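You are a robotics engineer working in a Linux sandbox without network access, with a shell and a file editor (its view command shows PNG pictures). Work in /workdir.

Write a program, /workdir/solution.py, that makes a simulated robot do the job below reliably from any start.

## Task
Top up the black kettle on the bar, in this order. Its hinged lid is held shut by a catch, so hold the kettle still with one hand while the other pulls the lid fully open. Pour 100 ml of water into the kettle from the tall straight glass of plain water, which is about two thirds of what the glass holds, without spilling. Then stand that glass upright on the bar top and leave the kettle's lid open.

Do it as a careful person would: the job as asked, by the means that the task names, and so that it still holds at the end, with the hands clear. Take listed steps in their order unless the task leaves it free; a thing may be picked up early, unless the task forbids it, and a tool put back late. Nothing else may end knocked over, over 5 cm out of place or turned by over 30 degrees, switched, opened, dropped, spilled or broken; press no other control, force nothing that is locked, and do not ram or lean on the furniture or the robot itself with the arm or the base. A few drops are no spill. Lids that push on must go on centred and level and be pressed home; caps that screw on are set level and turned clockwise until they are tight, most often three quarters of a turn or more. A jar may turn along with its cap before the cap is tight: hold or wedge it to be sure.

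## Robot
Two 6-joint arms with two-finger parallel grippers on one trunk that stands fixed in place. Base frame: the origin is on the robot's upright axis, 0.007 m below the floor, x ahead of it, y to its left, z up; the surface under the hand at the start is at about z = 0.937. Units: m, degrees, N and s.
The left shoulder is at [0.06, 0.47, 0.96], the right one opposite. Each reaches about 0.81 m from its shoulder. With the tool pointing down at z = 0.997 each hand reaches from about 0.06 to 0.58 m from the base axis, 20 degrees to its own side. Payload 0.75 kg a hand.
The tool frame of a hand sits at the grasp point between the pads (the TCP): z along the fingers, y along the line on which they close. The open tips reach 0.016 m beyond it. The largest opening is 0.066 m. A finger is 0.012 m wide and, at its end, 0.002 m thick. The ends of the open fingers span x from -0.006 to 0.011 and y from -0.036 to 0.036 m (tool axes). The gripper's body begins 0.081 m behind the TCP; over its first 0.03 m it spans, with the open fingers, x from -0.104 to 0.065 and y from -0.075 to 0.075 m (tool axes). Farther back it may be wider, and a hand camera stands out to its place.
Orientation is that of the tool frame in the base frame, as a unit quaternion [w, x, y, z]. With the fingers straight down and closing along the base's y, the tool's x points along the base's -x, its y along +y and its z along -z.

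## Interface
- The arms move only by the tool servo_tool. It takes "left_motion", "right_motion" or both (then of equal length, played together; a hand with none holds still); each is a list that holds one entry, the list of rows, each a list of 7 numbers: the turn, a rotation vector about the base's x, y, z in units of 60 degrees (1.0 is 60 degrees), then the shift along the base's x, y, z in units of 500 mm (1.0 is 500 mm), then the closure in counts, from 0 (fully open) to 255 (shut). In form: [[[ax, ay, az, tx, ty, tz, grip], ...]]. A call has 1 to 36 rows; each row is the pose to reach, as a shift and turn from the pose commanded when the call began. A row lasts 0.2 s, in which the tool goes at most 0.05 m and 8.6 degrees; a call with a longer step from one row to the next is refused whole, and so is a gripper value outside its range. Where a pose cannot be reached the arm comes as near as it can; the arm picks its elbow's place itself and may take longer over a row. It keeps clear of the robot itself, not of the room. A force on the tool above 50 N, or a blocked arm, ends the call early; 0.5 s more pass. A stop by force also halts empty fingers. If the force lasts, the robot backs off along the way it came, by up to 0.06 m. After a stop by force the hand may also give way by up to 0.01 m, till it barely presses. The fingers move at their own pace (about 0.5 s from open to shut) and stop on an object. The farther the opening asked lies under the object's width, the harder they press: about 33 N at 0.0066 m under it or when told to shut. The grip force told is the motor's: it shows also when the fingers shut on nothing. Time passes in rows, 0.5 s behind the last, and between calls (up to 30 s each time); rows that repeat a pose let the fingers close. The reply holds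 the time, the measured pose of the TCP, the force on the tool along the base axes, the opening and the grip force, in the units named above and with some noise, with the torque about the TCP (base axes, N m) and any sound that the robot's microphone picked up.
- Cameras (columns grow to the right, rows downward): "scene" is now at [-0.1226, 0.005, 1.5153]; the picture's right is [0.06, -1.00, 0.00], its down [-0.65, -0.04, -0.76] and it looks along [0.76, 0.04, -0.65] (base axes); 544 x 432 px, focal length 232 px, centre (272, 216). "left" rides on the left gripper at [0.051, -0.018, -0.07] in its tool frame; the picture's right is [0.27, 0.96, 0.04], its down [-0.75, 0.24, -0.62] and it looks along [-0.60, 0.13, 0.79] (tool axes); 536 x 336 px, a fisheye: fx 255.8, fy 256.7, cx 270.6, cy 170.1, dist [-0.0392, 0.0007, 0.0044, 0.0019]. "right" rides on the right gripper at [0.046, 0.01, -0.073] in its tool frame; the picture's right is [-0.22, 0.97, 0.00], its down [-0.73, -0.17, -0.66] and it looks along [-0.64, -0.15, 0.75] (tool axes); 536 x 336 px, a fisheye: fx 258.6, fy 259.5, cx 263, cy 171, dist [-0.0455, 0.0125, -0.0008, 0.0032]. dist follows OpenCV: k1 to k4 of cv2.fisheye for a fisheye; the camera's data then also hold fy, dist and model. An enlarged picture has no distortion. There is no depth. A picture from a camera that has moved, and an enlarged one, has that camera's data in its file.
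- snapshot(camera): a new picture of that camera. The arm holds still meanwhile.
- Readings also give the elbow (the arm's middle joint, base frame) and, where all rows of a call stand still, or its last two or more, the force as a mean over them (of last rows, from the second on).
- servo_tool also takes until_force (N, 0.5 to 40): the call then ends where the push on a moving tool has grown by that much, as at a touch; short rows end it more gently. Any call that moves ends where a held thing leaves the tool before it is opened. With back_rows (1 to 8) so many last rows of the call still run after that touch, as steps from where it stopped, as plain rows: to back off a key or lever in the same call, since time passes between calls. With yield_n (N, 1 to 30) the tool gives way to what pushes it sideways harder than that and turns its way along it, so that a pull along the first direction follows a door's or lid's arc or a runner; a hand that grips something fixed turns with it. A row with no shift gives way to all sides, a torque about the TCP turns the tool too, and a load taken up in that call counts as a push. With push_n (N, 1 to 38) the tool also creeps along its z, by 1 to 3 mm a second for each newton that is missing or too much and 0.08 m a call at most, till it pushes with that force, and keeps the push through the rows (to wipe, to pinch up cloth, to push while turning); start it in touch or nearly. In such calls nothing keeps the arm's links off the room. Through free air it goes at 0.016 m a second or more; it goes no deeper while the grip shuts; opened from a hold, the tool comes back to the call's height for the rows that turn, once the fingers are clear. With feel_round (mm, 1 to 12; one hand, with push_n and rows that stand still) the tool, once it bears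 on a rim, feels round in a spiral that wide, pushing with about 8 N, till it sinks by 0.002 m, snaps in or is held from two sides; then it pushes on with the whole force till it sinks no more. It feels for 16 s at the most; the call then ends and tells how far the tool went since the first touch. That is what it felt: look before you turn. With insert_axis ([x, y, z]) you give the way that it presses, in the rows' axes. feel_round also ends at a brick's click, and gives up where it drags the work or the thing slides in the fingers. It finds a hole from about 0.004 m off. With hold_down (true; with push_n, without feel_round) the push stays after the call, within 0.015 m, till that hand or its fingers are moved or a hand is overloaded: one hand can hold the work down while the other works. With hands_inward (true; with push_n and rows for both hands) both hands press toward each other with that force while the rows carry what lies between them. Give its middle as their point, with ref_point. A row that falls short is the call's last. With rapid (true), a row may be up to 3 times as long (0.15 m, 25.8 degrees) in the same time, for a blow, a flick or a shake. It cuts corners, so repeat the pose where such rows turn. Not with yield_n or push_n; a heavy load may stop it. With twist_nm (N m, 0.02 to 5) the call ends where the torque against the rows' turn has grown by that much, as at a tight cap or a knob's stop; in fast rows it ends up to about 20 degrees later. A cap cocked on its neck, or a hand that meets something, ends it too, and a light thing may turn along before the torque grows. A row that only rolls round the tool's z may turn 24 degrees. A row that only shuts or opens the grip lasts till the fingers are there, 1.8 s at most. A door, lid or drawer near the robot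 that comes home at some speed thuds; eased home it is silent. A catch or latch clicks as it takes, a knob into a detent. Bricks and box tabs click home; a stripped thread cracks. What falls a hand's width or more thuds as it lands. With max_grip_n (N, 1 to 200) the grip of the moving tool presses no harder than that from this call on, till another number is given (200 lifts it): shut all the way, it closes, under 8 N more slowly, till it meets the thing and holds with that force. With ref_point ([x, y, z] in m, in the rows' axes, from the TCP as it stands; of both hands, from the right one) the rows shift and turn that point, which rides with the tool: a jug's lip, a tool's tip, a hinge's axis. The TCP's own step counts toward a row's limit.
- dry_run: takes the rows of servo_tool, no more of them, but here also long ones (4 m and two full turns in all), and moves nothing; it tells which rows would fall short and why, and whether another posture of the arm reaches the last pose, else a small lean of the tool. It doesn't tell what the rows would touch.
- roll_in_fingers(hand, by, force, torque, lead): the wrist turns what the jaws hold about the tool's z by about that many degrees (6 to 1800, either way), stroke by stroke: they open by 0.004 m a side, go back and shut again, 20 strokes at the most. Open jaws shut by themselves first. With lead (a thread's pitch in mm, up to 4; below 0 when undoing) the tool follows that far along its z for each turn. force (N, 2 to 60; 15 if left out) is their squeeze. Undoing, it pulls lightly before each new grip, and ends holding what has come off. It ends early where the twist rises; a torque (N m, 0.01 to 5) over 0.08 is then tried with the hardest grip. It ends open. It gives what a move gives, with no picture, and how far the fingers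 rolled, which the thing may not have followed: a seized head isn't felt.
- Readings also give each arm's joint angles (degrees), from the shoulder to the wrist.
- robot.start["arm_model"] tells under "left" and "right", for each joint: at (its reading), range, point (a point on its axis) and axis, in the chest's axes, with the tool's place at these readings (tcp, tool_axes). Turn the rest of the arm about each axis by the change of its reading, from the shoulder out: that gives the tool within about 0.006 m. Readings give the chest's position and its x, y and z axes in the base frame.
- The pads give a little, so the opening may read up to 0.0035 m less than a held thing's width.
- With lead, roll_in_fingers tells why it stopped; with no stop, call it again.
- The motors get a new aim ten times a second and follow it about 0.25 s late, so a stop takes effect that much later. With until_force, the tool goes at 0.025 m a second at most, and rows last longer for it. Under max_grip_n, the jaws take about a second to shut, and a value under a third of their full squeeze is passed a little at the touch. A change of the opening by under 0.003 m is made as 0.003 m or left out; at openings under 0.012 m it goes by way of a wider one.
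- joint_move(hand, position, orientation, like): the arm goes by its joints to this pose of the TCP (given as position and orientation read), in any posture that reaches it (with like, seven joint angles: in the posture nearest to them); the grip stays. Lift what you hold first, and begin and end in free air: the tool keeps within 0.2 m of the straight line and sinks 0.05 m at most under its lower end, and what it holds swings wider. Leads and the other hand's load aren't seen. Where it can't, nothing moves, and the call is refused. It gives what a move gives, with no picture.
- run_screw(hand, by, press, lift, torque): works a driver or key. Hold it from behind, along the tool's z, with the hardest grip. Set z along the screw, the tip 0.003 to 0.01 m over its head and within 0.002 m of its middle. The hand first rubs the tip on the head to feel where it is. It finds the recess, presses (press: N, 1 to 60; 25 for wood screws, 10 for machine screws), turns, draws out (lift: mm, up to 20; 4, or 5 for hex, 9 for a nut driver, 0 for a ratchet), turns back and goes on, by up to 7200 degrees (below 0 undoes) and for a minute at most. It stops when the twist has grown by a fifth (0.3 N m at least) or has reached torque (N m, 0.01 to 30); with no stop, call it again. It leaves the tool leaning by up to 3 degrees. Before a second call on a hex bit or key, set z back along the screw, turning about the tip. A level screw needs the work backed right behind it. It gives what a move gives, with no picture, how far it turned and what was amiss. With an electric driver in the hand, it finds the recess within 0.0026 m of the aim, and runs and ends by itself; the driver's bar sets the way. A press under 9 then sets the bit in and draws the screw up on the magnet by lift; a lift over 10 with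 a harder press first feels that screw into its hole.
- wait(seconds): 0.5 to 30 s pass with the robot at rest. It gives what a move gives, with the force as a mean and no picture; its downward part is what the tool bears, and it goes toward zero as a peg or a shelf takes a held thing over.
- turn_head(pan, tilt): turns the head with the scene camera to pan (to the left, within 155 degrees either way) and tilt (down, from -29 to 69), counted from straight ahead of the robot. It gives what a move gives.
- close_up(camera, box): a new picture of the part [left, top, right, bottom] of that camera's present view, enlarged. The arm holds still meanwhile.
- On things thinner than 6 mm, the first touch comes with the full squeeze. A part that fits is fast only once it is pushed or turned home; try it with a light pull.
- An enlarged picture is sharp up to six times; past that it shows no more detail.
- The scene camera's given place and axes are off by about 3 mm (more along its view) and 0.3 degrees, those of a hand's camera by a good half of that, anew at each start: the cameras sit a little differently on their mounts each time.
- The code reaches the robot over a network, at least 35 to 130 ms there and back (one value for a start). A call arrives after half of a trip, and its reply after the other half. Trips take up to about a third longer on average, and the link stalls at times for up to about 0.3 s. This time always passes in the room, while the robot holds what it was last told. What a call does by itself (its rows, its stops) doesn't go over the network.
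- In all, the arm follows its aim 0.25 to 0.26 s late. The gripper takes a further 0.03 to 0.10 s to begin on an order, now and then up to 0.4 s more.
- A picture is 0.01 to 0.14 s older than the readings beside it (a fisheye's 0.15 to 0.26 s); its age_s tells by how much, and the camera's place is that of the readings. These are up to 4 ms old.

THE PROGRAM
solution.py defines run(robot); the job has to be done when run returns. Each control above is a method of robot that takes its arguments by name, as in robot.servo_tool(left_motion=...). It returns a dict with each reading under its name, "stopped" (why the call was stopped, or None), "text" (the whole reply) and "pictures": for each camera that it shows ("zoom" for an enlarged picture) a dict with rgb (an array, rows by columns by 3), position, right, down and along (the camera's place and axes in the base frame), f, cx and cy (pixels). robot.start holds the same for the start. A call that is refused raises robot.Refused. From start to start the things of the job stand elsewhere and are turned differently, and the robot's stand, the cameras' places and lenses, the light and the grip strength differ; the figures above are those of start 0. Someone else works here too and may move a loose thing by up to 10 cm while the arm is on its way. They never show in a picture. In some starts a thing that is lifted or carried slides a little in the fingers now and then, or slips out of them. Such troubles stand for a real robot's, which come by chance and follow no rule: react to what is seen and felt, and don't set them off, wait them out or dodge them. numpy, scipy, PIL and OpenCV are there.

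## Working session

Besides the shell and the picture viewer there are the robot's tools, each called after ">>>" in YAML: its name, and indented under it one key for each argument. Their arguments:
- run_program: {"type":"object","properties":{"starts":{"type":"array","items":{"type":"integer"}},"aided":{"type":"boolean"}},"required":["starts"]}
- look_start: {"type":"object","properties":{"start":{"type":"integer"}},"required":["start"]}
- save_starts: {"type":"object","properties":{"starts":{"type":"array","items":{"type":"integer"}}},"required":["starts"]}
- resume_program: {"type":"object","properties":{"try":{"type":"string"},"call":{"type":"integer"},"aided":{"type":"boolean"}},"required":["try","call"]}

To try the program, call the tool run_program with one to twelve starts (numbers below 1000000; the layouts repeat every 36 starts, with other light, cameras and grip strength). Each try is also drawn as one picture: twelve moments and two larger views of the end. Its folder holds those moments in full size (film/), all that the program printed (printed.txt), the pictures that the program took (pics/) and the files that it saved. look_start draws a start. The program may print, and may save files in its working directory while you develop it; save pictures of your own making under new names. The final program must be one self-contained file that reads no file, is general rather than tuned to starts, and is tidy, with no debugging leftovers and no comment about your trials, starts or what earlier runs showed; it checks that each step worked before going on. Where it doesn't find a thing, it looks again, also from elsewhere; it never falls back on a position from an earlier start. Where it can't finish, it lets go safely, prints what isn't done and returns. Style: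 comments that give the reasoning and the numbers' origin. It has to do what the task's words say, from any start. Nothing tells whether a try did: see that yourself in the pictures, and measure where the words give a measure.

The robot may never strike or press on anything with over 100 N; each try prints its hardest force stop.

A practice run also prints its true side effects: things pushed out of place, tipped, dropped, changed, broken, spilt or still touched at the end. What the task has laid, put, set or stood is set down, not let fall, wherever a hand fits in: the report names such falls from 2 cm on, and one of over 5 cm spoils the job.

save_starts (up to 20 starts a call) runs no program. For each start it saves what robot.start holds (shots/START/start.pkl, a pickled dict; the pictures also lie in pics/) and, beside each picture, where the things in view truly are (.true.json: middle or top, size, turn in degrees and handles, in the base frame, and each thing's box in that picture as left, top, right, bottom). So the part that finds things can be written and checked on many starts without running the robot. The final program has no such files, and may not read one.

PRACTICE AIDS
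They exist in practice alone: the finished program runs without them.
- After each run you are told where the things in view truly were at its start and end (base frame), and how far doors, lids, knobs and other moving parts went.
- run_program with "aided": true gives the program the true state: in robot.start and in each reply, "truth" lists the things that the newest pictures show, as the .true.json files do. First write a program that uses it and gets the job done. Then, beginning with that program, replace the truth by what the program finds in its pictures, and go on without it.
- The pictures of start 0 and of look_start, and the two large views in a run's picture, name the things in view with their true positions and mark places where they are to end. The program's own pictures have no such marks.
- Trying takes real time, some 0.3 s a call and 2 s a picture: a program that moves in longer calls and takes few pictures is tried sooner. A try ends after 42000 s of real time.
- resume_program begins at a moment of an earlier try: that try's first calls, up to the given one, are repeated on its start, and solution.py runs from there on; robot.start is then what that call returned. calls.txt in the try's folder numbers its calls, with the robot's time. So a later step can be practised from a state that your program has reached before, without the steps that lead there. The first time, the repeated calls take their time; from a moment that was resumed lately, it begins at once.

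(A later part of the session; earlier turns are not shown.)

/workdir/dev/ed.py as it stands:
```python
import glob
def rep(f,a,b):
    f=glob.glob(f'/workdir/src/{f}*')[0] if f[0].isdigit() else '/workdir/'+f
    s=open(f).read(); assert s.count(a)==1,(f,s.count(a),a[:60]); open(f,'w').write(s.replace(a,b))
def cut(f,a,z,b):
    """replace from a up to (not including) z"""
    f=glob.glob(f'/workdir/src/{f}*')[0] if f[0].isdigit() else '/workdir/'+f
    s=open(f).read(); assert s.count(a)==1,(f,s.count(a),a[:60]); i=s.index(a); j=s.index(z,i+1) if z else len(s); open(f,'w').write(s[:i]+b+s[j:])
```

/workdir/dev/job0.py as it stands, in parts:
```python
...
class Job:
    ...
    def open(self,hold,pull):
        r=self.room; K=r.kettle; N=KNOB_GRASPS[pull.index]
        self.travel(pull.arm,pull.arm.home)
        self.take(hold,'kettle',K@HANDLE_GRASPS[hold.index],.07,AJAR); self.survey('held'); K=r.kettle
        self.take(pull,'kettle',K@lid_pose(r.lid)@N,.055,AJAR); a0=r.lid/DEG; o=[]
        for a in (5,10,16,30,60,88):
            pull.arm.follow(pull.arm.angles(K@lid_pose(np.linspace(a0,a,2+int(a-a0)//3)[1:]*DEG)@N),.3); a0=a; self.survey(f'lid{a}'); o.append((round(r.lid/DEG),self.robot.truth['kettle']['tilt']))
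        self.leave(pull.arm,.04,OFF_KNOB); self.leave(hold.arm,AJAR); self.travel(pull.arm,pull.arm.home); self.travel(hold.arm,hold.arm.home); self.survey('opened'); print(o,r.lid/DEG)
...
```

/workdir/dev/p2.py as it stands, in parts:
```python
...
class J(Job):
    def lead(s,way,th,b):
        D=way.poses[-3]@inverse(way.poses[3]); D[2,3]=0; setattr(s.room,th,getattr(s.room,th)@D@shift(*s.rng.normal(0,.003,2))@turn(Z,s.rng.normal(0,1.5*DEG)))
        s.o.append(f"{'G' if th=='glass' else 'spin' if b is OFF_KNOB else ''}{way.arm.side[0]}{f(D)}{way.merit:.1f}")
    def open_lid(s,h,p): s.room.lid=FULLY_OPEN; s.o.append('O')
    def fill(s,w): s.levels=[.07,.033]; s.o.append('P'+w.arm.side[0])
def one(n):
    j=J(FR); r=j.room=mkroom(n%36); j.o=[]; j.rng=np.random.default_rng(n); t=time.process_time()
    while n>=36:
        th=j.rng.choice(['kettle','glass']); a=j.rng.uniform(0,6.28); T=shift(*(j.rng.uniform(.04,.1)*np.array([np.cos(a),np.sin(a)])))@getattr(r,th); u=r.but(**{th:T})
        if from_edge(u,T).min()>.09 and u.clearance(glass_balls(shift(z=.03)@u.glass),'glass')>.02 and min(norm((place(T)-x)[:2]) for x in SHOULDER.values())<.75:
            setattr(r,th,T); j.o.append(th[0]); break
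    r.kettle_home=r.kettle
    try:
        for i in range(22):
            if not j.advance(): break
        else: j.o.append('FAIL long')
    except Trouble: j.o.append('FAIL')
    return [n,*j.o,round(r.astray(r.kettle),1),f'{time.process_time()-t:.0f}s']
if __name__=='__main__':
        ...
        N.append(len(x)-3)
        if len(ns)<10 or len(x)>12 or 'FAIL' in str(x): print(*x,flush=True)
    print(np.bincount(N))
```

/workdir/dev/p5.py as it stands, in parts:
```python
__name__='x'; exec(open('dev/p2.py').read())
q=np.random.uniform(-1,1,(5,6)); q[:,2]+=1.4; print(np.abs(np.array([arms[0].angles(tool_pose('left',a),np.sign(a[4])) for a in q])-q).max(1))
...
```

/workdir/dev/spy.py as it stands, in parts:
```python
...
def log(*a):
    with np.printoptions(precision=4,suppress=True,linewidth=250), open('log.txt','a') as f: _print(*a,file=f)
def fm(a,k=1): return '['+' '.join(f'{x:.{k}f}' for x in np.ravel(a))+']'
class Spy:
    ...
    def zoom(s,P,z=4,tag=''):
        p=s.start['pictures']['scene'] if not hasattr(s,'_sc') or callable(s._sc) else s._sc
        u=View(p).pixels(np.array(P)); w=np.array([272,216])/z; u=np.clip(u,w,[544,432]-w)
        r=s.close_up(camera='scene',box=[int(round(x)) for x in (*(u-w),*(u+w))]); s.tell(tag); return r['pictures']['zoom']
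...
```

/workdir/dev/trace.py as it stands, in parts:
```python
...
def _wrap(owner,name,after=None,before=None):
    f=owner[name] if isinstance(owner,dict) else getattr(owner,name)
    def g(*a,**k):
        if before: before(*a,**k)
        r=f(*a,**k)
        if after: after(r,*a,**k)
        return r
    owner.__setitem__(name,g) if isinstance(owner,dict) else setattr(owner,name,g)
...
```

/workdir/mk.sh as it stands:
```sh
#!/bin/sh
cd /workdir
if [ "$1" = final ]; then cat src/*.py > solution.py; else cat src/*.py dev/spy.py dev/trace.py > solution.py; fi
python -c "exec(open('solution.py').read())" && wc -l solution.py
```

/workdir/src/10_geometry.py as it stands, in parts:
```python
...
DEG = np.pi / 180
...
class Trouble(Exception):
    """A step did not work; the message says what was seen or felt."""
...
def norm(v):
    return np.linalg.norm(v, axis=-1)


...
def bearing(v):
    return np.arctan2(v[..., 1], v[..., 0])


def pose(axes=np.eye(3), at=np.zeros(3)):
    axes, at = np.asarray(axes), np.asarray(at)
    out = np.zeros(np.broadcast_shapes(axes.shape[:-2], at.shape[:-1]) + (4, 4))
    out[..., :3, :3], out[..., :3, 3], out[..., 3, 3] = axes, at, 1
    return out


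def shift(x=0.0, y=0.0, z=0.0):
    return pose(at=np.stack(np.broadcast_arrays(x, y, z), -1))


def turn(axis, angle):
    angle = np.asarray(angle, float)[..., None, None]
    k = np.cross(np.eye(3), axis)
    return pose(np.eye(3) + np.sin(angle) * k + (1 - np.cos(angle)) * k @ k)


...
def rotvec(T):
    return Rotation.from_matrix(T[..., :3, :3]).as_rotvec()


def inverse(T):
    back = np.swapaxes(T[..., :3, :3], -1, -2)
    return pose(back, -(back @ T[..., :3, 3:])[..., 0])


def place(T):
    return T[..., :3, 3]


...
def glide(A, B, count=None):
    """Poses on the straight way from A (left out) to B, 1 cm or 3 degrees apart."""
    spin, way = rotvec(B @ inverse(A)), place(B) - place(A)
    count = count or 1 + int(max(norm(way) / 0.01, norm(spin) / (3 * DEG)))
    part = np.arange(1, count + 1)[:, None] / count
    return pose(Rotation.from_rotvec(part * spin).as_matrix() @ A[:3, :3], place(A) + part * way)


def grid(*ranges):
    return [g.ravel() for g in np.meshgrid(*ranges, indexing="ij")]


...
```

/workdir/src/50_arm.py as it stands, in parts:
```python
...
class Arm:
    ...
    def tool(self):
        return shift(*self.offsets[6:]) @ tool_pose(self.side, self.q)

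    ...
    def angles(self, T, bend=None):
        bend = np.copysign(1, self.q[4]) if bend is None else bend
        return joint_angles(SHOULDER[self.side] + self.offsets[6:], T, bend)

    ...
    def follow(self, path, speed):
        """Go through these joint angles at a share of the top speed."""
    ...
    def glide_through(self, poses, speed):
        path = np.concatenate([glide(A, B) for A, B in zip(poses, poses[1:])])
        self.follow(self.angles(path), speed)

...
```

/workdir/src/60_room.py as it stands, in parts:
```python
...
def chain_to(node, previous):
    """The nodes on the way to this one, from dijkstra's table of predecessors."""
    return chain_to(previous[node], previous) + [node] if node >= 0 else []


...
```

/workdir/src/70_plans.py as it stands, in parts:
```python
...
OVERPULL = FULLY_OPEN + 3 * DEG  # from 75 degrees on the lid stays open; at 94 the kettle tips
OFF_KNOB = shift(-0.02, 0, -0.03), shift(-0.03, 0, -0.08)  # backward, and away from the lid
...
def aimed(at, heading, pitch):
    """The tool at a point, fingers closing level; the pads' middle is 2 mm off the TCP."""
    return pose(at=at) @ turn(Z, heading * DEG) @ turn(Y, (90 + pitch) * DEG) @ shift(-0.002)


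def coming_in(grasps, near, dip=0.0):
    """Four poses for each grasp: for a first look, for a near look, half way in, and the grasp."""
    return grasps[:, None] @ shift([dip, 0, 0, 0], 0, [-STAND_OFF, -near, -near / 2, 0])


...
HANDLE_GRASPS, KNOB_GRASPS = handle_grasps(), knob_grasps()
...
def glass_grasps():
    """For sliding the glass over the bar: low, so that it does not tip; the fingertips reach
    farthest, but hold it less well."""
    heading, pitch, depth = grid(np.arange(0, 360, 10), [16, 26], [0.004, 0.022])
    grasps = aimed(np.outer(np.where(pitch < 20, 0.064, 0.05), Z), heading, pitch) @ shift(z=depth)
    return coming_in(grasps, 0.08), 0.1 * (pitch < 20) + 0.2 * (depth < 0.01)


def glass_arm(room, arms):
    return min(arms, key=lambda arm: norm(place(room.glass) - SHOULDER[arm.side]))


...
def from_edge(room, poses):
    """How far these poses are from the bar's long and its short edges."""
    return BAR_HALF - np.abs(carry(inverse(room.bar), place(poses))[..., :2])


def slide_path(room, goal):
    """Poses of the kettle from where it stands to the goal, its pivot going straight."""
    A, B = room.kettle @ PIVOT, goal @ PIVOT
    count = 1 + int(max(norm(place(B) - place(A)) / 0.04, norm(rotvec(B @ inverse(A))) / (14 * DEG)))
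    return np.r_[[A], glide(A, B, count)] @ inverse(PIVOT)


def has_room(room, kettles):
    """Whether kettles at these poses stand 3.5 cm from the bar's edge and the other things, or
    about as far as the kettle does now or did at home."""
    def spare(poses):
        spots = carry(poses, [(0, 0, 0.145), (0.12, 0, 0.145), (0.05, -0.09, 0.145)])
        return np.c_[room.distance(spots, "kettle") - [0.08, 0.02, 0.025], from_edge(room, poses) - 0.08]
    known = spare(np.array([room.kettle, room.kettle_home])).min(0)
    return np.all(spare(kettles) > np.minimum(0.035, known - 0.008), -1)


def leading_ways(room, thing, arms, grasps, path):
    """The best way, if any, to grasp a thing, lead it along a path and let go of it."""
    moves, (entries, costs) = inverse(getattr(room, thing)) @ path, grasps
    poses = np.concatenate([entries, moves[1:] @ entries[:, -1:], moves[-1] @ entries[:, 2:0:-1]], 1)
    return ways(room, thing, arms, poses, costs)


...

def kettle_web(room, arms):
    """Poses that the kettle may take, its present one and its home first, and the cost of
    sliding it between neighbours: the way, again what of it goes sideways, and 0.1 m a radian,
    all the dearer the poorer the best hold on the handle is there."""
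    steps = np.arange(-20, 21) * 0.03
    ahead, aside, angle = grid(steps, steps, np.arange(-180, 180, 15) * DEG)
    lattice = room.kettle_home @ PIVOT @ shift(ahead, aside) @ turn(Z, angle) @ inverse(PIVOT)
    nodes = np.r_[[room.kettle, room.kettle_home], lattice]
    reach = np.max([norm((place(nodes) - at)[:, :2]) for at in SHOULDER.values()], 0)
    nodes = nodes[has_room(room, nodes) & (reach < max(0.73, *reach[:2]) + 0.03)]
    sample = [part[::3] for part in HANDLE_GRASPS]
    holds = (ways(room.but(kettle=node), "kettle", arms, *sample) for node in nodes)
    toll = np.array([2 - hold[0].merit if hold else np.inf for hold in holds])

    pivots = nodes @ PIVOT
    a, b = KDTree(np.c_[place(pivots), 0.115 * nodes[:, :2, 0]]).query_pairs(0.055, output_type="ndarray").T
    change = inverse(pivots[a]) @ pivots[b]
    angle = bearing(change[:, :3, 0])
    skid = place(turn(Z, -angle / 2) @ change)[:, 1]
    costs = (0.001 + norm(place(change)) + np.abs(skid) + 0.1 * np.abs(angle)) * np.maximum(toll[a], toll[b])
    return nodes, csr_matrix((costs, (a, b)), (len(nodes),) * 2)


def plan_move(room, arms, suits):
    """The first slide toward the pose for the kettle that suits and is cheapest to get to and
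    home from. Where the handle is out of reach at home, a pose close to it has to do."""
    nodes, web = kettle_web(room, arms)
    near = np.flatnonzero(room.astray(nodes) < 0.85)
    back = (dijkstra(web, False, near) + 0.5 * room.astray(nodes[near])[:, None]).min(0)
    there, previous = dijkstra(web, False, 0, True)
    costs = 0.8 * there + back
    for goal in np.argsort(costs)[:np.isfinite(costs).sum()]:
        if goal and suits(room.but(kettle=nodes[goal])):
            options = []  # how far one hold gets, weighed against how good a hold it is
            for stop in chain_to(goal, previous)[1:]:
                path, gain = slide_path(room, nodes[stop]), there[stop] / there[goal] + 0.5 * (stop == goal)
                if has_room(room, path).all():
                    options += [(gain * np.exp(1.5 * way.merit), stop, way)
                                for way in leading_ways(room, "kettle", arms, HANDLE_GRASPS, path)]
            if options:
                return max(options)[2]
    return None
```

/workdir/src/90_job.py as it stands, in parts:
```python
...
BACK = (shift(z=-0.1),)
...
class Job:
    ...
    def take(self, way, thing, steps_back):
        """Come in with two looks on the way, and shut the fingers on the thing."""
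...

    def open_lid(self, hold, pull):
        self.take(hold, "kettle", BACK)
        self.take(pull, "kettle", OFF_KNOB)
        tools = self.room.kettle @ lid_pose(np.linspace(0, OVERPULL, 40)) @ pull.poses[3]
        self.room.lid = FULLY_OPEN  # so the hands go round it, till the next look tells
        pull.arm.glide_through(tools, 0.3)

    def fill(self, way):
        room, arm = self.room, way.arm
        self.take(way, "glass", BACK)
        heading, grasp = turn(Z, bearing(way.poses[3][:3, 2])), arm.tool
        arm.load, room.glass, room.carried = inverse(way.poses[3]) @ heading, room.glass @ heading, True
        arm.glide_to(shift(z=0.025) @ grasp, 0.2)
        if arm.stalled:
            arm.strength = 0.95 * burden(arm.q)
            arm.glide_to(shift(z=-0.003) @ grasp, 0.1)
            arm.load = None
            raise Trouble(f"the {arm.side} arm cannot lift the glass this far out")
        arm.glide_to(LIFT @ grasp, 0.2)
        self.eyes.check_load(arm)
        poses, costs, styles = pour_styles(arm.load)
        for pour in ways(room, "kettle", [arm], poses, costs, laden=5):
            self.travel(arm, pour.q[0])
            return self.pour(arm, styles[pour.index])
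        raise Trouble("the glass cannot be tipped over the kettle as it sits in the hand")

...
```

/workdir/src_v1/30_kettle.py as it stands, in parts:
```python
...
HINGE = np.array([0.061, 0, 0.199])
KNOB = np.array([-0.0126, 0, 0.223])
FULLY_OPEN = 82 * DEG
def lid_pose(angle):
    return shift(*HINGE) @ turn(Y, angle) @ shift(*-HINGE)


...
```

```bash
cd /workdir && cat src/10_geometry* src/30_kettle*
```

```text
from collections import namedtuple
from contextlib import suppress

import cv2
import numpy as np
from scipy import ndimage
from scipy.sparse import csr_matrix
from scipy.sparse.csgraph import dijkstra
from scipy.spatial import KDTree
from scipy.spatial.transform import Rotation

DEG = np.pi / 180
X, Y, Z = np.eye(3)


class Trouble(Exception):
    """A step did not work; the message says what was seen or felt."""


# ---------------------------------------------------------------- geometry
# A pose is a 4 x 4 matrix. All helpers take stacks of them as well.

def norm(v):
    return np.linalg.norm(v, axis=-1)


def unit(v):
    return v / np.maximum(norm(v), 1e-12)[..., None]


def wrap(angle):
    return (angle + np.pi) % (2 * np.pi) - np.pi


def bearing(v):
    return np.arctan2(v[..., 1], v[..., 0])


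def pose(axes=np.eye(3), at=np.zeros(3)):
    axes, at = np.asarray(axes), np.asarray(at)
    out = np.zeros(np.broadcast_shapes(axes.shape[:-2], at.shape[:-1]) + (4, 4))
    out[..., :3, :3], out[..., :3, 3], out[..., 3, 3] = axes, at, 1
    return out


def shift(x=0.0, y=0.0, z=0.0):
    return pose(at=np.stack(np.broadcast_arrays(x, y, z), -1))


def turn(axis, angle):
    angle = np.asarray(angle, float)[..., None, None]
    k = np.cross(np.eye(3), axis)
    return pose(np.eye(3) + np.sin(angle) * k + (1 - np.cos(angle)) * k @ k)


def twist(step):
    """The pose of six numbers: a shift and a rotation vector."""
    return pose(Rotation.from_rotvec(step[..., 3:]).as_matrix(), step[..., :3])


def rotvec(T):
    return Rotation.from_matrix(T[..., :3, :3]).as_rotvec()


def inverse(T):
    back = np.swapaxes(T[..., :3, :3], -1, -2)
    return pose(back, -(back @ T[..., :3, 3:])[..., 0])


def place(T):
    return T[..., :3, 3]


def carry(T, points):
    """Points of T's frame in the frame that T is given in."""
    points = np.asarray(points, float)
    if points.ndim == 1:
        return T[..., :3, :3] @ points + place(T)
    return points @ np.swapaxes(T[..., :3, :3], -1, -2) + place(T)[..., None, :]


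def glide(A, B, count=None):
    """Poses on the straight way from A (left out) to B, 1 cm or 3 degrees apart."""
    spin, way = rotvec(B @ inverse(A)), place(B) - place(A)
    count = count or 1 + int(max(norm(way) / 0.01, norm(spin) / (3 * DEG)))
    part = np.arange(1, count + 1)[:, None] / count
    return pose(Rotation.from_rotvec(part * spin).as_matrix() @ A[:3, :3], place(A) + part * way)


def grid(*ranges):
    return [g.ravel() for g in np.meshgrid(*ranges, indexing="ij")]


def to_segment(points, a, b):
    a, way = np.asarray(a), np.subtract(b, a)
    part = np.clip((points - a) @ way / (way @ way), 0, 1)
    return norm(points - a - part[..., None] * way)


def to_corner(a, b):
    """Signed distance to a solid from the signed distances to two faces at right angles."""
    return np.hypot(np.maximum(a, 0), np.maximum(b, 0)) + np.minimum(np.maximum(a, b), 0)


# ---------------------------------------------------------------- the arms' build
# Lengths and ranges as robot.start["arm_model"] gives them. The wrist's axes meet in a
# point, so the joint angles of a pose follow in closed form. The left arm counts its
# first, fourth and sixth joint the other way round.
SHOULDER = {"left": np.array([0.06, 0.47, 0.96]), "right": np.array([0.06, -0.47, 0.96])}
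SENSE = {"left": np.array([-1, 1, 1, -1, 1, -1]), "right": np.ones(6)}
UPPER_ARM, FOREARM, HAND, CRANK = 0.3059, 0.3000, 0.1998, 11.28 * DEG
LOWEST = np.array([-175, -104, 2, -175, -105, -175]) * DEG
HIGHEST = np.array([175, 70, 178, 175, 126, 175]) * DEG


def arm_frames(side, q):
    """Poses of the elbow and the tool at joint angles q."""
    q = np.moveaxis(np.asarray(q), -1, 0)
    elbow = shift(*SHOULDER[side]) @ turn(Z, q[0]) @ turn(Y, q[1] + CRANK) @ shift(z=UPPER_ARM)
    wrist = elbow @ turn(Y, q[2] - CRANK) @ shift(z=FOREARM)
    return elbow, wrist @ turn(Z, q[3]) @ turn(Y, q[4]) @ turn(Z, q[5]) @ shift(z=HAND)


def tool_pose(side, q):
    return arm_frames(side, q)[1]


def joint_angles(shoulder, T, bend):
    """Joint angles of tool pose T, elbow up, the wrist bent to side +1 or -1; NaN out of reach."""
    x, y, z = np.moveaxis(place(T) - HAND * T[..., :3, 2] - shoulder, -1, 0)
    cos = (x * x + y * y + z * z - UPPER_ARM ** 2 - FOREARM ** 2) / (2 * UPPER_ARM * FOREARM)
    waist, fold = np.arctan2(y, x), np.arccos(np.where(np.abs(cos) < 1, cos, np.nan))
    lean = np.arctan2(np.hypot(x, y), z) - np.arctan2(FOREARM * np.sin(fold), UPPER_ARM + FOREARM * cos)
    # The tool's axes in the forearm's frame give the wrist's three angles.
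    x, y, z = np.moveaxis(T[..., :3, :3], (-2, -1), (0, 1))
    x, y = np.cos(waist) * x + np.sin(waist) * y, np.cos(waist) * y - np.sin(waist) * x
    cos, sin = np.cos(lean + fold), np.sin(lean + fold)
    x, z = cos * x - sin * z, cos * z + sin * x
    return np.stack([waist, lean - CRANK, fold + CRANK, np.arctan2(bend * y[2], bend * x[2]),
                     bend * np.arccos(np.clip(z[2], -1, 1)), np.arctan2(bend * z[1], -bend * z[0])], -1)


def leeway(q):
    """The angle left to the nearest joint end, straight wrist or straight elbow.

    At a straight wrist a small turn of the tool swings two joints far round. Near a straight
    elbow the joints' friction reads as a force of 22 N / sin(fold), and 50 N stop the arm.
    """
    ends = np.minimum(q - LOWEST, HIGHEST - q).min(-1)
    straight = np.minimum(q[..., 2] - CRANK - 28 * DEG, np.abs(q[..., 4]) - 8 * DEG)
    return np.nan_to_num(np.minimum(ends, straight), nan=-1.0)


def moments(q):
    """The moments (N m) on the shoulder of the arm's own weight and of a full glass in the
    hand. The masses are estimates: upper arm 0.8, forearm 0.74, hand 0.71 and glass 0.42 kg."""
    lean, slope = q[..., 1] + CRANK, q[..., 1] + q[..., 2]
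    outward = np.sin(slope) * np.cos(q[..., 4]) + np.cos(slope) * np.sin(q[..., 4]) * np.cos(q[..., 3])
    spans = np.stack([UPPER_ARM * np.sin(lean), FOREARM * np.sin(slope), HAND * outward], -1)
    return spans @ [20.0, 11.5, 3.6], spans @ [4.1, 4.1, 3.7]


def burden(q):
    """How hard it is to carry the glass at these joint angles; 1 is as much as is asked of an arm.

    The shoulder's motor stalls when it has to lift about 11.6 N m. The glass also adds to the
    friction, which then reads as 35 N where the elbow is folded by 45 degrees.
    """
    fold = np.minimum(q[..., 2] - CRANK, 90 * DEG)
    return np.maximum(sum(moments(q)) / 11.0, np.sqrt(np.sin(45 * DEG) / np.sin(fold)))


def hand_balls(gap):
    """Balls (x, y, z, radius) that cover the hand, in the tool frame, measured off pictures."""
    finger = [(0.002, 0.002, 0.012, 0.005), (0.002, 0.005, -0.002, 0.007),
              (-0.006, 0.010, -0.018, 0.008), (0.009, 0.010, -0.018, 0.008),
              (-0.011, 0.015, -0.036, 0.011), (0.013, 0.015, -0.036, 0.011),
              (-0.015, 0.017, -0.054, 0.012), (0.019, 0.017, -0.054, 0.012),
              (0.0, 0.018, -0.074, 0.018)]
    fingers = [(x, s * (gap / 2 + y), z, r) for x, y, z, r in finger for s in (1, -1)]
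    rail = [(x, y, -0.091, 0.015) for x in (-0.01, 0.01) for y in np.linspace(-0.063, 0.063, 6)]
    camera = [(0.055, 0.012, -0.079, 0.016), (0.055, -0.012, -0.079, 0.016)]
    bracket = [(-0.055, 0, -0.125, 0.024), (-0.088, 0, -0.115, 0.031)]
    wrist = [(-0.01, 0, -0.12, 0.034), (0, 0, -0.16, 0.03), (0, 0, -0.2, 0.036)]
    return np.array(fingers + rail + camera + bracket + wrist)


def arm_balls(side, q, gap):
    """Centres and radii of the balls that cover hand and forearm; the fingertips come first."""
    elbow, tool = arm_frames(side, q)
    hand = hand_balls(gap)
    centres = carry(tool, hand[:, :3])
    part = np.linspace(0, 0.84, 6)[:, None]
    forearm = place(elbow)[..., None, :] * (1 - part) + centres[..., -1:, :] * part
    return np.concatenate([centres, forearm], -2), np.r_[hand[:, 3], np.full(6, 0.04)]


# ---------------------------------------------------------------- the kettle
# Its frame: the origin under the middle of its foot, x toward the handle, z up. The sizes (m)
# were fitted to enlarged pictures from all sides; the curves are given by their corners.
BODY = [(0.0743, 0), (0.0773, 0), (0.0773, 0.003), (0.0786, 0.0065), (0.0786, 0.0225),
        (0.0692, 0.11), (0.061, 0.18), (0.0586, 0.192)]
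LID = [(0.0571, 0.1963), (0.0591, 0.1963), (0.0591, 0.2014), (0.0551, 0.2039),
       (0.03, 0.2055), (0.001, 0.2091)]
KNOB_SIDE = [(0.0055, 0.208), (0.0055, 0.2185), (0.0055, 0.2195), (0.0118, 0.2195),
             (0.0118, 0.2267), (0.001, 0.2267)]
HANDLE = [(0.061, 0, 0.1777), (0.0928, 0, 0.1806), (0.1048, 0, 0.1806), (0.1223, 0, 0.1629),
          (0.1223, 0, 0.1509), (0.127, 0, 0.0778), (0.127, 0, 0.0658), (0.1162, 0, 0.047),
          (0.078, 0, 0.0372)]
HANDLE_RADIUS = 0.0111
RIM_RADIUS, RIM_HEIGHT = 0.0589, 0.1964
LID_FRONT = -0.0425  # the lid is cut off straight here, which leaves the spout open
HINGE = np.array([0.061, 0, 0.199])
KNOB = np.array([-0.0126, 0, 0.223])
FULLY_OPEN = 82 * DEG


def lid_pose(angle):
    return shift(*HINGE) @ turn(Y, angle) @ shift(*-HINGE)


def to_body(p):
    wall = norm(p[..., :2]) - np.interp(p[..., 2], [0.015, 0.11, 0.19], [0.0786, 0.0692, 0.059])
    spout = to_segment(p, (-0.045, 0, 0.16), (-0.066, 0, 0.186)) - 0.011
    return np.minimum(to_corner(wall, p[..., 2] - RIM_HEIGHT), spout)


def to_handle(p):
    bars = (HANDLE[0], HANDLE[2]), HANDLE[2:4], (HANDLE[3], HANDLE[6]), HANDLE[7:9]
    return np.min([to_segment(p, a, b) for a, b in bars], 0) - HANDLE_RADIUS


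def to_lid(p):
    off = norm(p[..., :2])
    return to_corner(np.maximum(off - RIM_RADIUS, LID_FRONT - p[..., 0]),
                     np.maximum(RIM_HEIGHT - p[..., 2], p[..., 2] - 0.209 + 0.1 * off))


def to_knob(p):
    return to_corner(norm((p - KNOB)[..., :2]) - 0.011, np.abs(p[..., 2] - KNOB[2]) - 0.003)


def to_switch(p):
    """The on-off tab sticks out at the foot, 60 degrees round from the handle: a wide berth."""
    return to_segment(p, (0.04, -0.07, 0.022), (0.056, -0.098, 0.022)) - 0.025


def to_kettle(p, lid=0.0):
    on_lid = carry(lid_pose(-lid), p)
    return np.min([to_body(p), to_handle(p), to_lid(on_lid), to_knob(on_lid)], 0)


def kettle_parts():
    around = circle(160)
    spout = around * 0.0207 * np.exp(-(wrap(bearing(around) - np.pi) / 0.293) ** 2)[:, None]
    body = lathe(rounded(BODY, 110), 160)
    body += spout * np.maximum(0, (body[..., 2:] - 0.151) / 0.043) ** 2
    core, section = rounded(HANDLE, 110), circle(20)
    across = np.cross(unit(np.gradient(core, axis=0)), Y)[:, None]
    handle = core[:, None] + HANDLE_RADIUS * (section[:, :1] * Y + section[:, 1:2] * across)
    lid, knob = lathe(rounded(LID, 44), 160), lathe(rounded(KNOB_SIDE, 30), 40) + KNOB[0] * X
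    rim = around * RIM_RADIUS + spout + RIM_HEIGHT * Z
    return [with_normals(surface) for surface in (body, handle, lid, knob)], rim


KETTLE_SURFACES, KETTLE_RIM = kettle_parts()


def kettle_bands(eye):
    """The near halves of the steel rim and of the edge between the body and its darker foot."""
    return np.r_[ring_outline(KETTLE_RIM, eye, GLINT, (0, 1)),
                 ring_outline(circle(160) * 0.0786 + 0.0175 * Z, eye, PALE, (0.25, 1), -1)]


def kettle_shape(lid):
    """The function that gives the kettle's outline from an eye, with the lid at this angle."""
    def shape(eye):
        lid_eye = carry(lid_pose(-lid), eye)
        body, handle = (silhouette(surface, eye) for surface in KETTLE_SURFACES[:2])
        dome, knob = (silhouette(surface, lid_eye) for surface in KETTLE_SURFACES[2:])
        front = np.linspace([LID_FRONT, -0.036, 0.2018], [LID_FRONT, 0.036, 0.2018], 40)
        top = np.r_[dome[dome[:, 0] > LID_FRONT], knob, curve_outline(front, lid_eye, STEP)]
        far_rim = ring_outline(KETTLE_RIM, eye, GLINT, (-1, 0))
        rows = np.r_[moved(lid_pose(lid), top), body, handle, kettle_bands(eye),
                     far_rim[(far_rim[:, 0] < LID_FRONT) | (lid > 0.3)]]
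        return rows[in_sight(rows[:, :3], eye, lambda p: to_kettle(p, lid), 0.0015)]
    return shape


def round_kettle_shape(eye):
    """What shows of the kettle however it is turned."""
    aside = turn(Z, bearing(eye))  # this puts the spout out of sight
    eye = carry(inverse(aside), eye)
    body = silhouette(KETTLE_SURFACES[0][::2, ::2], eye)
    return moved(aside, np.r_[body[body[:, 2] < 0.16], kettle_bands(eye)])
```

```bash
cd /workdir && ls runs | tail -15 && cat runs/027*/printed.txt; grep -n -A12 '^OPEN' runs/026_start1/log.txt | cut -c1-130 | head -5; grep -n -B6 -A3 'pulled' runs/026_start1/log.txt | cut -c1-150
```

```text
022_start19
022_start26
022_start3
022_start57
022_start62
023_start23
023_start24
023_start35
024_start23
025_start23
026_start1
026_start24
026_start5
026_start9
027_start1
0 tilt 0 lid -0.0 z 0.927 knob [-0 -0 1] [-13 11 -0] 0.0227 hold [0 -0 0] []
6 tilt 0 lid 0.0 z 0.927 knob [-1 0 1] [-1 1 -11] 0.0227 hold [-0 0 0] []
12 tilt 0 lid 0.1 z 0.927 knob [-1 1 1] [-4 3 -15] 0.0227 hold [-1 0 0] []
18 tilt 1 lid 0.1 z 0.926 knob [-1 1 2] [-9 8 -21] 0.0227 hold [-2 2 1] []
24 tilt 2 lid 0.2 z 0.928 knob [-0 1 8] [-14 13 -26] 0.0227 hold [-3 3 2] []
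30 tilt 0 lid 15.7 z 0.927 knob [3 2 23] [1 4 -15] 0.0218 hold [-4 3 0] []
29:OPEN left (200,-0,z0.10) 0.91 (250,16,z0.23) 0.54
30-  #29 l t74.5 [0.422 0.118 1.093] F [2 0 6] gap 0.0661 0.1  
31-  #30 l t76.1 [0.454 0.113 1.032] F [2 1 5] gap 0.0661 0.0  
32-P9 check [0.73] 282 [0 -0 4 1] lid 0/-0.0 tilt 0
33-P10 aim kettle [0.84, 0.84] 103 True left [-0.8 0.1 0.1 1.3 -0.6 1.6] [-1.4 -1.7 1.8] 
88-  #93 r t201.9 [0.464 -0.110 1.177] F [-10 -15 -7] gap 0.0459 0.1  
89-  #94 r t202.6 [0.462 -0.108 1.172] F [1 1 5] gap 0.0459 0.1  
90-  #95 r t204.4 [0.507 -0.120 1.160] F [-11 -14 -6] gap 0.0459 0.1  
91-  #96 r t205.6 [0.508 -0.121 1.160] F [-12 -16 -0] gap 0.0227 33.2  
92-  #97 r t213.4 [0.500 -0.047 1.207] F [3 2 5] gap 0.0218 30.4  
93-  #98 r t215.2 [0.497 -0.031 1.208] F [1 -3 7] gap 0.0218 29.9  
94:TRUTH pulled K [0.52, -0.086, 1.03] 98.0 7 lid 62.7 G [0.586, 0.099, 1.002] 0
95-  #100 r t216.4 [0.494 -0.025 1.203] F [2 5 4] gap 0.0459 0.1  
96-  #101 r t217.8 [0.470 0.001 1.194] F [-10 -24 -5] gap 0.0459 0.0  
97-  #102 r t220.2 [0.422 0.019 1.179] F [3 5 5] gap 0.0459 0.0  
--
131-  #139 r t304.5 [0.472 -0.118 1.171] F [-1 -0 -7] gap 0.0459 0.1  
132-  #140 r t306.5 [0.516 -0.122 1.158] F [-12 -16 -6] gap 0.0459 0.2  
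133-  #141 r t307.2 [0.517 -0.123 1.160] F [12 18 4] gap 0.0459 0.0  
134-  #142 r t308.4 [0.517 -0.125 1.161] F [8 13 1] gap 0.0221 33.0  
135-  #143 r t316.2 [0.504 -0.050 1.208] F [4 4 8] gap 0.0218 33.1  
136-  #144 r t318.0 [0.503 -0.038 1.207] F [6 4 9] gap 0.0218 32.8  
137:TRUTH pulled K [0.521, -0.094, 1.026] 97.0 0 lid 82.0 G [0.586, 0.099, 1.002] 0
138-  #146 r t319.2 [0.499 -0.031 1.201] F [-2 -3 2] gap 0.0459 0.1  
139-  #147 r t320.6 [0.472 -0.005 1.192] F [-9 -23 -4] gap 0.0459 0.1  
140-  #148 r t322.8 [0.427 0.010 1.178] F [2 1 4] gap 0.0459 0.0  
```

```bash
cd /workdir && python - <<'E'
exec(open('dev/ed.py').read())
cut('90','    def open_lid(self, hold, pull):','    def fill(self, way):','''    def open_lid(self, hold, pull):
        """The soft arm's aim runs up to 3 cm ahead before the catch gives. On the lid's arc that
        would be a sideways pull, which tips the kettle, so the first pull goes straight up."""
        self.take(hold, "kettle", BACK)
        self.take(pull, "kettle", OFF_KNOB)
        arm, kettle, shut = pull.arm, self.room.kettle, pull.arm.tool
        self.room.lid = FULLY_OPEN  # so the hands go round it, till the next look tells
        for lead in np.arange(1, 10) * 0.006:
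            arm.follow(arm.angles(pose(at=lead * (Z - 0.15 * kettle[:3, 0])) @ shut), 0.15)
            risen = arm.tool[2, 3] - shut[2, 3]
            if risen > max(0.01, 0.55 * lead):
                break
        else:
            raise Trouble("the lid's catch does not give")
        swing = lid_pose(np.linspace(risen / norm(KNOB - HINGE), OVERPULL, 36))
        arm.glide_through([arm.tool, *kettle @ swing @ pull.poses[3]], 0.3)

''')
rep('dev/trace.py',"_lv=[]\n",'''_lv=[]
import sys as _sys
def _fo(r,a,path,speed):
    f=_sys._getframe(2)
    if f.f_code.co_name=='open_lid':
        L=f.f_locals
        if S.truth and L['lead']>.01: S.zoom(place(a.tool),6)
        log('CATCH',round(L['lead']*1e3),fm((place(a.tool)-place(L['shut']))@L['kettle'][:3,:3]*1e3,0),a.gap,*([S.truth['kettle']['tilt'],S.truth['kettle lid']['now']] if S.truth else []))
_wrap(Arm,'follow',_fo)
''')
E
sed -i "s/|rec glass \\\\\[0.\[7-9\]'/|rec glass \\\\[0.[7-9]\\\\|TRUTH  K'/" dev/s.sh; cat dev/s.sh; ./mk.sh; cat dev/sim.py
```

```text
#!/bin/sh
# short log of a run
grep -v '^  #' runs/$1/log.txt | grep -v 'aim kettle \[0.[6-9].*True\|check \[0.[5-9]\|rec kettle \[0.[6-9]\|guess kettle\|rec glass \[0.[7-9]\|TRUTH  K' | cut -c1-${2:-110}
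1788 solution.py
import pickle,glob,time,sys
for f in sorted(glob.glob('src/*.py')): exec(open(f).read())
L=pickle.load(open('dev/layouts.pkl','rb'))
class FR: start=pickle.load(open('shots/0/start.pkl','rb'))
arms=[Arm(FR,dict(FR.start),s) for s in ('left','right')]
def mkroom(s):
    r=Room(); B,r.kettle,r.glass=L[s]; r.bar=shift(.011)@B; r.bar[2,3]=r.kettle[2,3]; return r
def desc(G):
    return f"({bearing(G[:3,2])/DEG%360:.0f},{-np.arcsin(G[2,2])/DEG:.0f},z{G[2,3]:.2f})"
```

```bash
cd /workdir && for r in runs/02[0-6]*; do grep -h 'LEAD\|SLID' $r/log.txt 2>/dev/null | paste -sd' ' | sed 's/ LEAD/\nLEAD/g' | sed "s|^|${r#runs/} |"; done | grep LEAD | cut -c1-120
```

```text
023_start23 LEAD kettle right (180,12,z0.09) 1.0 [-21 -45 -0 58] SLID err [6 13 0 -6]
023_start23 LEAD glass left (350,16,z0.06) 0.82 [-66 35 0 -0] SLID err [-6 -2 -0 -0]
023_start23 LEAD kettle right (180,12,z0.09) 1.0 [52 3 -0 -54] SLID err [1 -15 1 5]
023_start35 LEAD kettle right (180,12,z0.09) 1.0 [-5 -20 -0 -30] SLID err [9 -5 0 -3]
023_start35 LEAD glass left (0,26,z0.04) 1.0 [-75 7 0 0] SLID err [-3 0 -0 0]
023_start35 LEAD kettle right (180,12,z0.09) 1.0 [-14 24 1 33] SLID err [-0 -3 0 2]
026_start1 LEAD kettle left (250,-0,z0.18) -0.49 [-5 20 0 30] SLID err [3 5 -0 -5]
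026_start1 LEAD kettle right (260,12,z0.09) 0.79 [4 57 0 95] SLID err [7 -10 0 -1]
026_start1 LEAD kettle right (170,12,z0.09) 0.86 [-38 -101 -0 106] SLID err [-3 15 1 -8]
026_start1 LEAD kettle right (170,12,z0.09) 1.0 [100 -58 -0 -112] SLID err [5 -2 1 36]
026_start1 LEAD kettle right (230,12,z0.09) 0.91 [-35 30 -1 -96] SLID err [1 2 1 -2]
026_start1 LEAD kettle left (250,12,z0.12) 0.85 [-6 -22 -1 -28] SLID err [1 7 0 -1]
026_start24 LEAD kettle left (150,12,z0.09) 0.97 [38 -67 0 -61] SLID err [1 -2 0 -4]
026_start24 LEAD glass right (60,16,z0.06) 0.9 [23 -173 0 0] SLID err [0 3 1 0]
026_start24 LEAD kettle left (170,12,z0.09) 1.0 [-76 -3 -0 61] SLID err [4 -2 0 1]
026_start5 LEAD kettle right (0,22,z0.23) 0.94 [0 -0 -3 -45] SLID err [5 -2 3 2]
026_start5 LEAD kettle right (90,12,z0.09) 0.67 [-76 -22 0 -92] SLID err [-9 18 -0 5]
026_start5 LEAD kettle right (170,-0,z0.13) 0.92 [-6 -46 0 -50] SLID err [-2 25 -0 17]
026_start5 LEAD kettle right (190,12,z0.09) 1.0 [-6 -25 0 -17] SLID err [2 4 -0 -2]
026_start5 LEAD kettle right (160,12,z0.09) 0.89 [-36 -97 0 94] SLID err [-1 -3 -0 1]
026_start5 LEAD kettle right (160,12,z0.12) 0.99 [-30 14 0 14] SLID err [5 3 -0 0]
026_start5 LEAD kettle right (130,12,z0.12) 0.92 [159 -70 0 15] SLID err [-1 -3 -1 0]
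026_start5 LEAD kettle right (80,-0,z0.13) 0.16 [-11 31 1 45] SLID err [5 -1 -1 -0]
026_start9 LEAD kettle right (200,12,z0.09) 0.99 [-20 -35 -0 -60] SLID err [-9 2 0 0]
026_start9 LEAD kettle right (170,12,z0.09) 1.0 [77 -240 -1 105] SLID err [60 97 -0 -51]
026_start9 LEAD kettle right (170,-0,z0.13) 0.92 [37 -108 0 51] SLID err [14 39 0 -18]
026_start9 LEAD kettle right (190,12,z0.12) 1.0 [24 -18 -0 -27] SLID err [1 3 0 0]
026_start9 LEAD kettle right (170,-0,z0.13) 0.92 [-13 -34 -0 45] SLID err [7 10 0 -4]
026_start9 LEAD kettle right (170,12,z0.12) 1.0 [-6 -11 -0 4] SLID err [5 9 0 -2]
026_start9 LEAD glass left (320,16,z0.06) 0.32 [-63 136 0 -0] SLID err [-3 -1 1 -0]
026_start9 LEAD kettle right (170,12,z0.12) 1.0 [280 15 -0 -43] SLID err [7 -34 1 15]
026_start9 LEAD kettle right (180,12,z0.12) 1.0 [3 34 -1 -15] SLID err [5 -30 0 12]
026_start9 LEAD kettle right (180,12,z0.12) 1.0 [2 30 -0 -12] SLID err [3 -23 0 11]
```

```bash
cd /workdir && cp -r src src_v2 && python - <<'E'
exec(open('dev/ed.py').read())
cut('70','def slide_path(room, goal):','def has_room(','')
cut('70','def kettle_web(room, arms):','    steps = np.arange','''def kettle_web(room, arms):
    """Poses that the kettle may take, its present one and its home first, and the cost of
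    sliding it between neighbours: the way and 0.1 m a radian, all the dearer the poorer the
    best hold on the handle is there. The kettle has to be steered like a trailer: where more
    than about half of the way goes sideways, the round handle turns in the fingers."""
''')
cut('70','    a, b = KDTree(','    return nodes, csr','''    a, b = KDTree(np.c_[place(pivots), 0.14 * nodes[:, :2, 0]]).query_pairs(0.068, output_type="ndarray").T
    change = inverse(pivots[a]) @ pivots[b]
    angle = bearing(change[:, :3, 0])
    length = 0.001 + np.hypot(norm(place(change)), 0.1 * angle)
    skid = np.abs(place(turn(Z, -angle / 2) @ change)[:, 1])
    costs = (length + skid + 10 * np.maximum(0, skid - 0.45 * length)) * np.maximum(toll[a], toll[b])
''')
cut('70','            options = []  # how far','            if options:','''            chain, options = chain_to(goal, previous), []
            for count, stop in enumerate(chain[1:], 2):  # how far one hold gets, against how good it is
                gain = there[stop] / there[goal] + 0.5 * (stop == goal)
                options += [(gain * np.exp(1.5 * way.merit), stop, way)
                            for way in leading_ways(room, "kettle", arms, HANDLE_GRASPS, nodes[chain[:count]])]
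''')
cut('dev/p2.py','    def lead(s,way,th,b):','        s.o.append(f"{','''    def lead(s,way,th,b):
        D=way.poses[-3]@inverse(way.poses[3]); D[2,3]=0; r=s.room; T=getattr(r,th)@D
        if th=='kettle' and b is BACK and way.poses[3][2,3]<.16:
            H=shift(.125); P=r.kettle@way.poses[3:-2]@inverse(way.poses[3])@H; P=np.concatenate([P[:1]]+[glide(A,B,6) for A,B in zip(P,P[1:])]); yaw=bearing(P[0][:3,0]); Ks=[]
            for A,B in zip(P,P[1:]):
                u=(place(B)-place(A))@turn(Z,yaw)[:3,:3]; w=np.linspace(rotvec(B@inverse(A))[2],u[1]/.165,60); vy=u[1]-.125*w
                yaw+=w[np.argmax(np.abs(vy-.04*w)<=s.rho*np.sqrt(u[0]**2+vy**2+.005*w*w)+1e-9)]; Ks.append(pose(at=place(B))@turn(Z,yaw)@inverse(H))
            Ks=np.array(Ks); e=norm(place(Ks[-1])-place(T)); T=Ks[-1]; sp=(norm(place(Ks)-place(r.glass))-.11).min()
            if e>.025 or sp<.012 or from_edge(r,Ks).min()<.07: s.w.append(f'err{e*1e3:.0f} sp{sp*1e3:.0f} edge{from_edge(r,Ks).min()*1e3:.0f}')
        setattr(r,th,T@shift(*s.rng.normal(0,.003,2))@turn(Z,s.rng.normal(0,1.5*DEG)))
''')
rep('dev/p2.py',"t=time.process_time()\n","t=time.process_time(); j.w=[]; j.rho=.45\n")
rep('dev/p2.py',"f'{time.process_time()-t:.0f}s']","f'{time.process_time()-t:.0f}s '+' '.join(j.w)]")
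rep('dev/p2.py',"or 'FAIL' in str(x)","or 'FAIL' in str(x) or 'err' in str(x)")
E
export OMP_NUM_THREADS=1; time python dev/p2.py 'range(36)'
```

```text
33 r(-1,0,-45)0.9 O Pl r(1,1,44)1.0 0.1 7s err0 sp193 edge64
[ 0  0  0  1  7 10 10  4  3  1]
real	2m40.153s
user	5m9.185s
sys	0m0.989s
```

```bash
cd /workdir && export OMP_NUM_THREADS=1; time python dev/p2.py '[9,12,22,15,20,30,2,18]'; ./dev/s.sh 026_start9 | grep -n -A8 'LEAD glass'; grep -A45 'LEAD glass' runs/026_start9/log.txt | grep '^  #' | head -14 | cut -c1-100
```

```text
9 r(-2,-3,-60)0.9 O r(11,-18,107)0.8 Gl(-9,9,-0)0.4 Pl r(24,6,-44)0.9 0.2 17s 
12 r(-2,-3,-60)0.9 O Gl(-3,12,-0)0.9 r(-4,-14,89)0.8 Pl r(17,-1,-30)0.9 0.1 9s 
22 r(23,11,30)1.0 O Gr(-14,14,-0)0.9 Pr r(-25,2,-28)1.0 0.1 11s 
15 O l(8,-13,-90)0.9 l(-0,-2,-31)0.2 Gl(-18,8,-0)0.6 Pl l(-0,2,29)-0.3 l(-12,-3,61)0.1 l(-6,-1,30)1.0 0.1 15s 
20 l(-3,1,75)0.5 O l(5,-5,-45)1.0 l(-5,-2,-59)0.1 Pl l(1,-0,31)0.1 0.1 10s 
30 l(-2,3,60)0.1 l(-4,0,31)0.9 O l(4,-1,-64)0.6 l(-4,-1,-47)0.1 Pl l(6,-0,14)0.1 0.0 12s 
2 r(-2,2,-105)0.1 r(-5,0,-48)1.0 O r(-7,-11,58)0.9 Gl(-5,12,-0)0.7 Pl r(21,-1,30)1.0 r(2,1,45)0.7 r(-0,1,17)0.1 0.1 13s 
18 r(-6,-4,-75)0.9 O r(-8,-10,89)0.7 Pl r(17,-7,-16)0.9 0.1 8s 
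[0 0 0 0 0 2 3 1 1 1]
18:LEAD glass left (320,16,z0.06) 0.32 [-63 136 0 -0]
19-P44 aim glass [0.7, 0.69] 83 True left [0.2 -0.1 -0.1 -1.4 0.2 -1.8] [-0.6 3.5 1.1] [0 5 4] level 72.5
20-P45 aim glass [0.73, 0.74] 115 True left [0.2 -0.1 -0.1 -1.4 0.1 -1.8] [-0.7 3.4 1.6] [0 5 4] level 72.5
21-SLID err [-3 -1 1 -0]
22-FILL left (0,14,z0.06) 0.93
23-P49 aim glass [0.56, 0.61] 67 True left [0.3 -0.1 -0.1 -0.7 -0.2 -2.2] [-0.9 2.5 5.8] [-0 7 5] level 73.1
24-P50 aim glass [0.64, 0.65] 98 True left [0.3 -0.1 -0.1 -0.8 -0.1 -2.1] [-0.7 2.9 7.7] [-0 6 5] level 73.1
25-P51 gauge [0.73, 0.73] 99 slip [-0.2 -0.2 3.9] [-0.3 -0.4 0.0] tilt 0.5/0 [-0 5 9] burden 0.94
26-POUR [320 80] 0.042
  #183 l t530.4 [0.617 0.221 1.077] F [-16 6 -0] gap 0.0661 0.0  
  #184 l t531.6 [0.641 0.224 1.042] F [-15 5 1] gap 0.0661 0.0  
  #188 l t535.4 [0.675 0.194 1.025] F [-18 8 2] gap 0.0661 0.1  
  #191 l t538.1 [0.675 0.194 1.025] F [-19 8 0] gap 0.0661 0.0  
  #192 l t538.9 [0.683 0.188 1.022] F [-19 7 2] gap 0.0661 0.0  
  #193 l t541.7 [0.735 0.145 1.001] F [-25 8 4] gap 0.0661 0.0  
  #194 l t543.0 [0.735 0.143 1.001] F [-13 4 4] gap 0.0585 19.7  
  #195 l t550.8 [0.676 0.267 1.000] F [22 -6 -6] gap 0.0585 19.9  
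  #196 l t552.0 [0.671 0.279 1.001] F [22 -6 -8] gap 0.0585 19.9  
  #197 l t553.5 [0.671 0.281 1.004] F [22 -3 -4] gap 0.0661 0.1  
  #198 l t556.3 [0.596 0.342 1.034] F [18 -1 -2] gap 0.0661 0.1  
  #199 l t563.6 [0.218 0.474 1.160] F [2 2 -10] gap 0.0661 0.2  
  #202 l t575.2 [0.517 0.233 1.070] F [2 0 5] gap 0.0661 0.1  
  #203 l t576.5 [0.559 0.281 1.118] F [-1 3 3] gap 0.0661 0.0  
real	0m52.115s
user	1m36.959s
sys	0m0.388s
```

```bash
cd /workdir && python - <<'E'
exec(open('dev/ed.py').read())
cut('70','    heading, pitch, depth = grid(np.arange(0, 360, 10), [16, 26]','def glass_arm','''    heading, pitch, depth = grid(np.arange(0, 360, 10), [12, 16, 26], [-0.004, 0.004, 0.022])
    height = np.interp(pitch, [12, 26], [0.069, 0.05])
    grasps = aimed(np.outer(height, Z), heading, pitch) @ shift(z=depth)
    return coming_in(grasps, 0.08), 0.1 * (pitch < 20) + 0.2 * (pitch < 14) + 600 * (0.022 - depth) ** 2


''')
E
./mk.sh
```

```text
1783 solution.py
```

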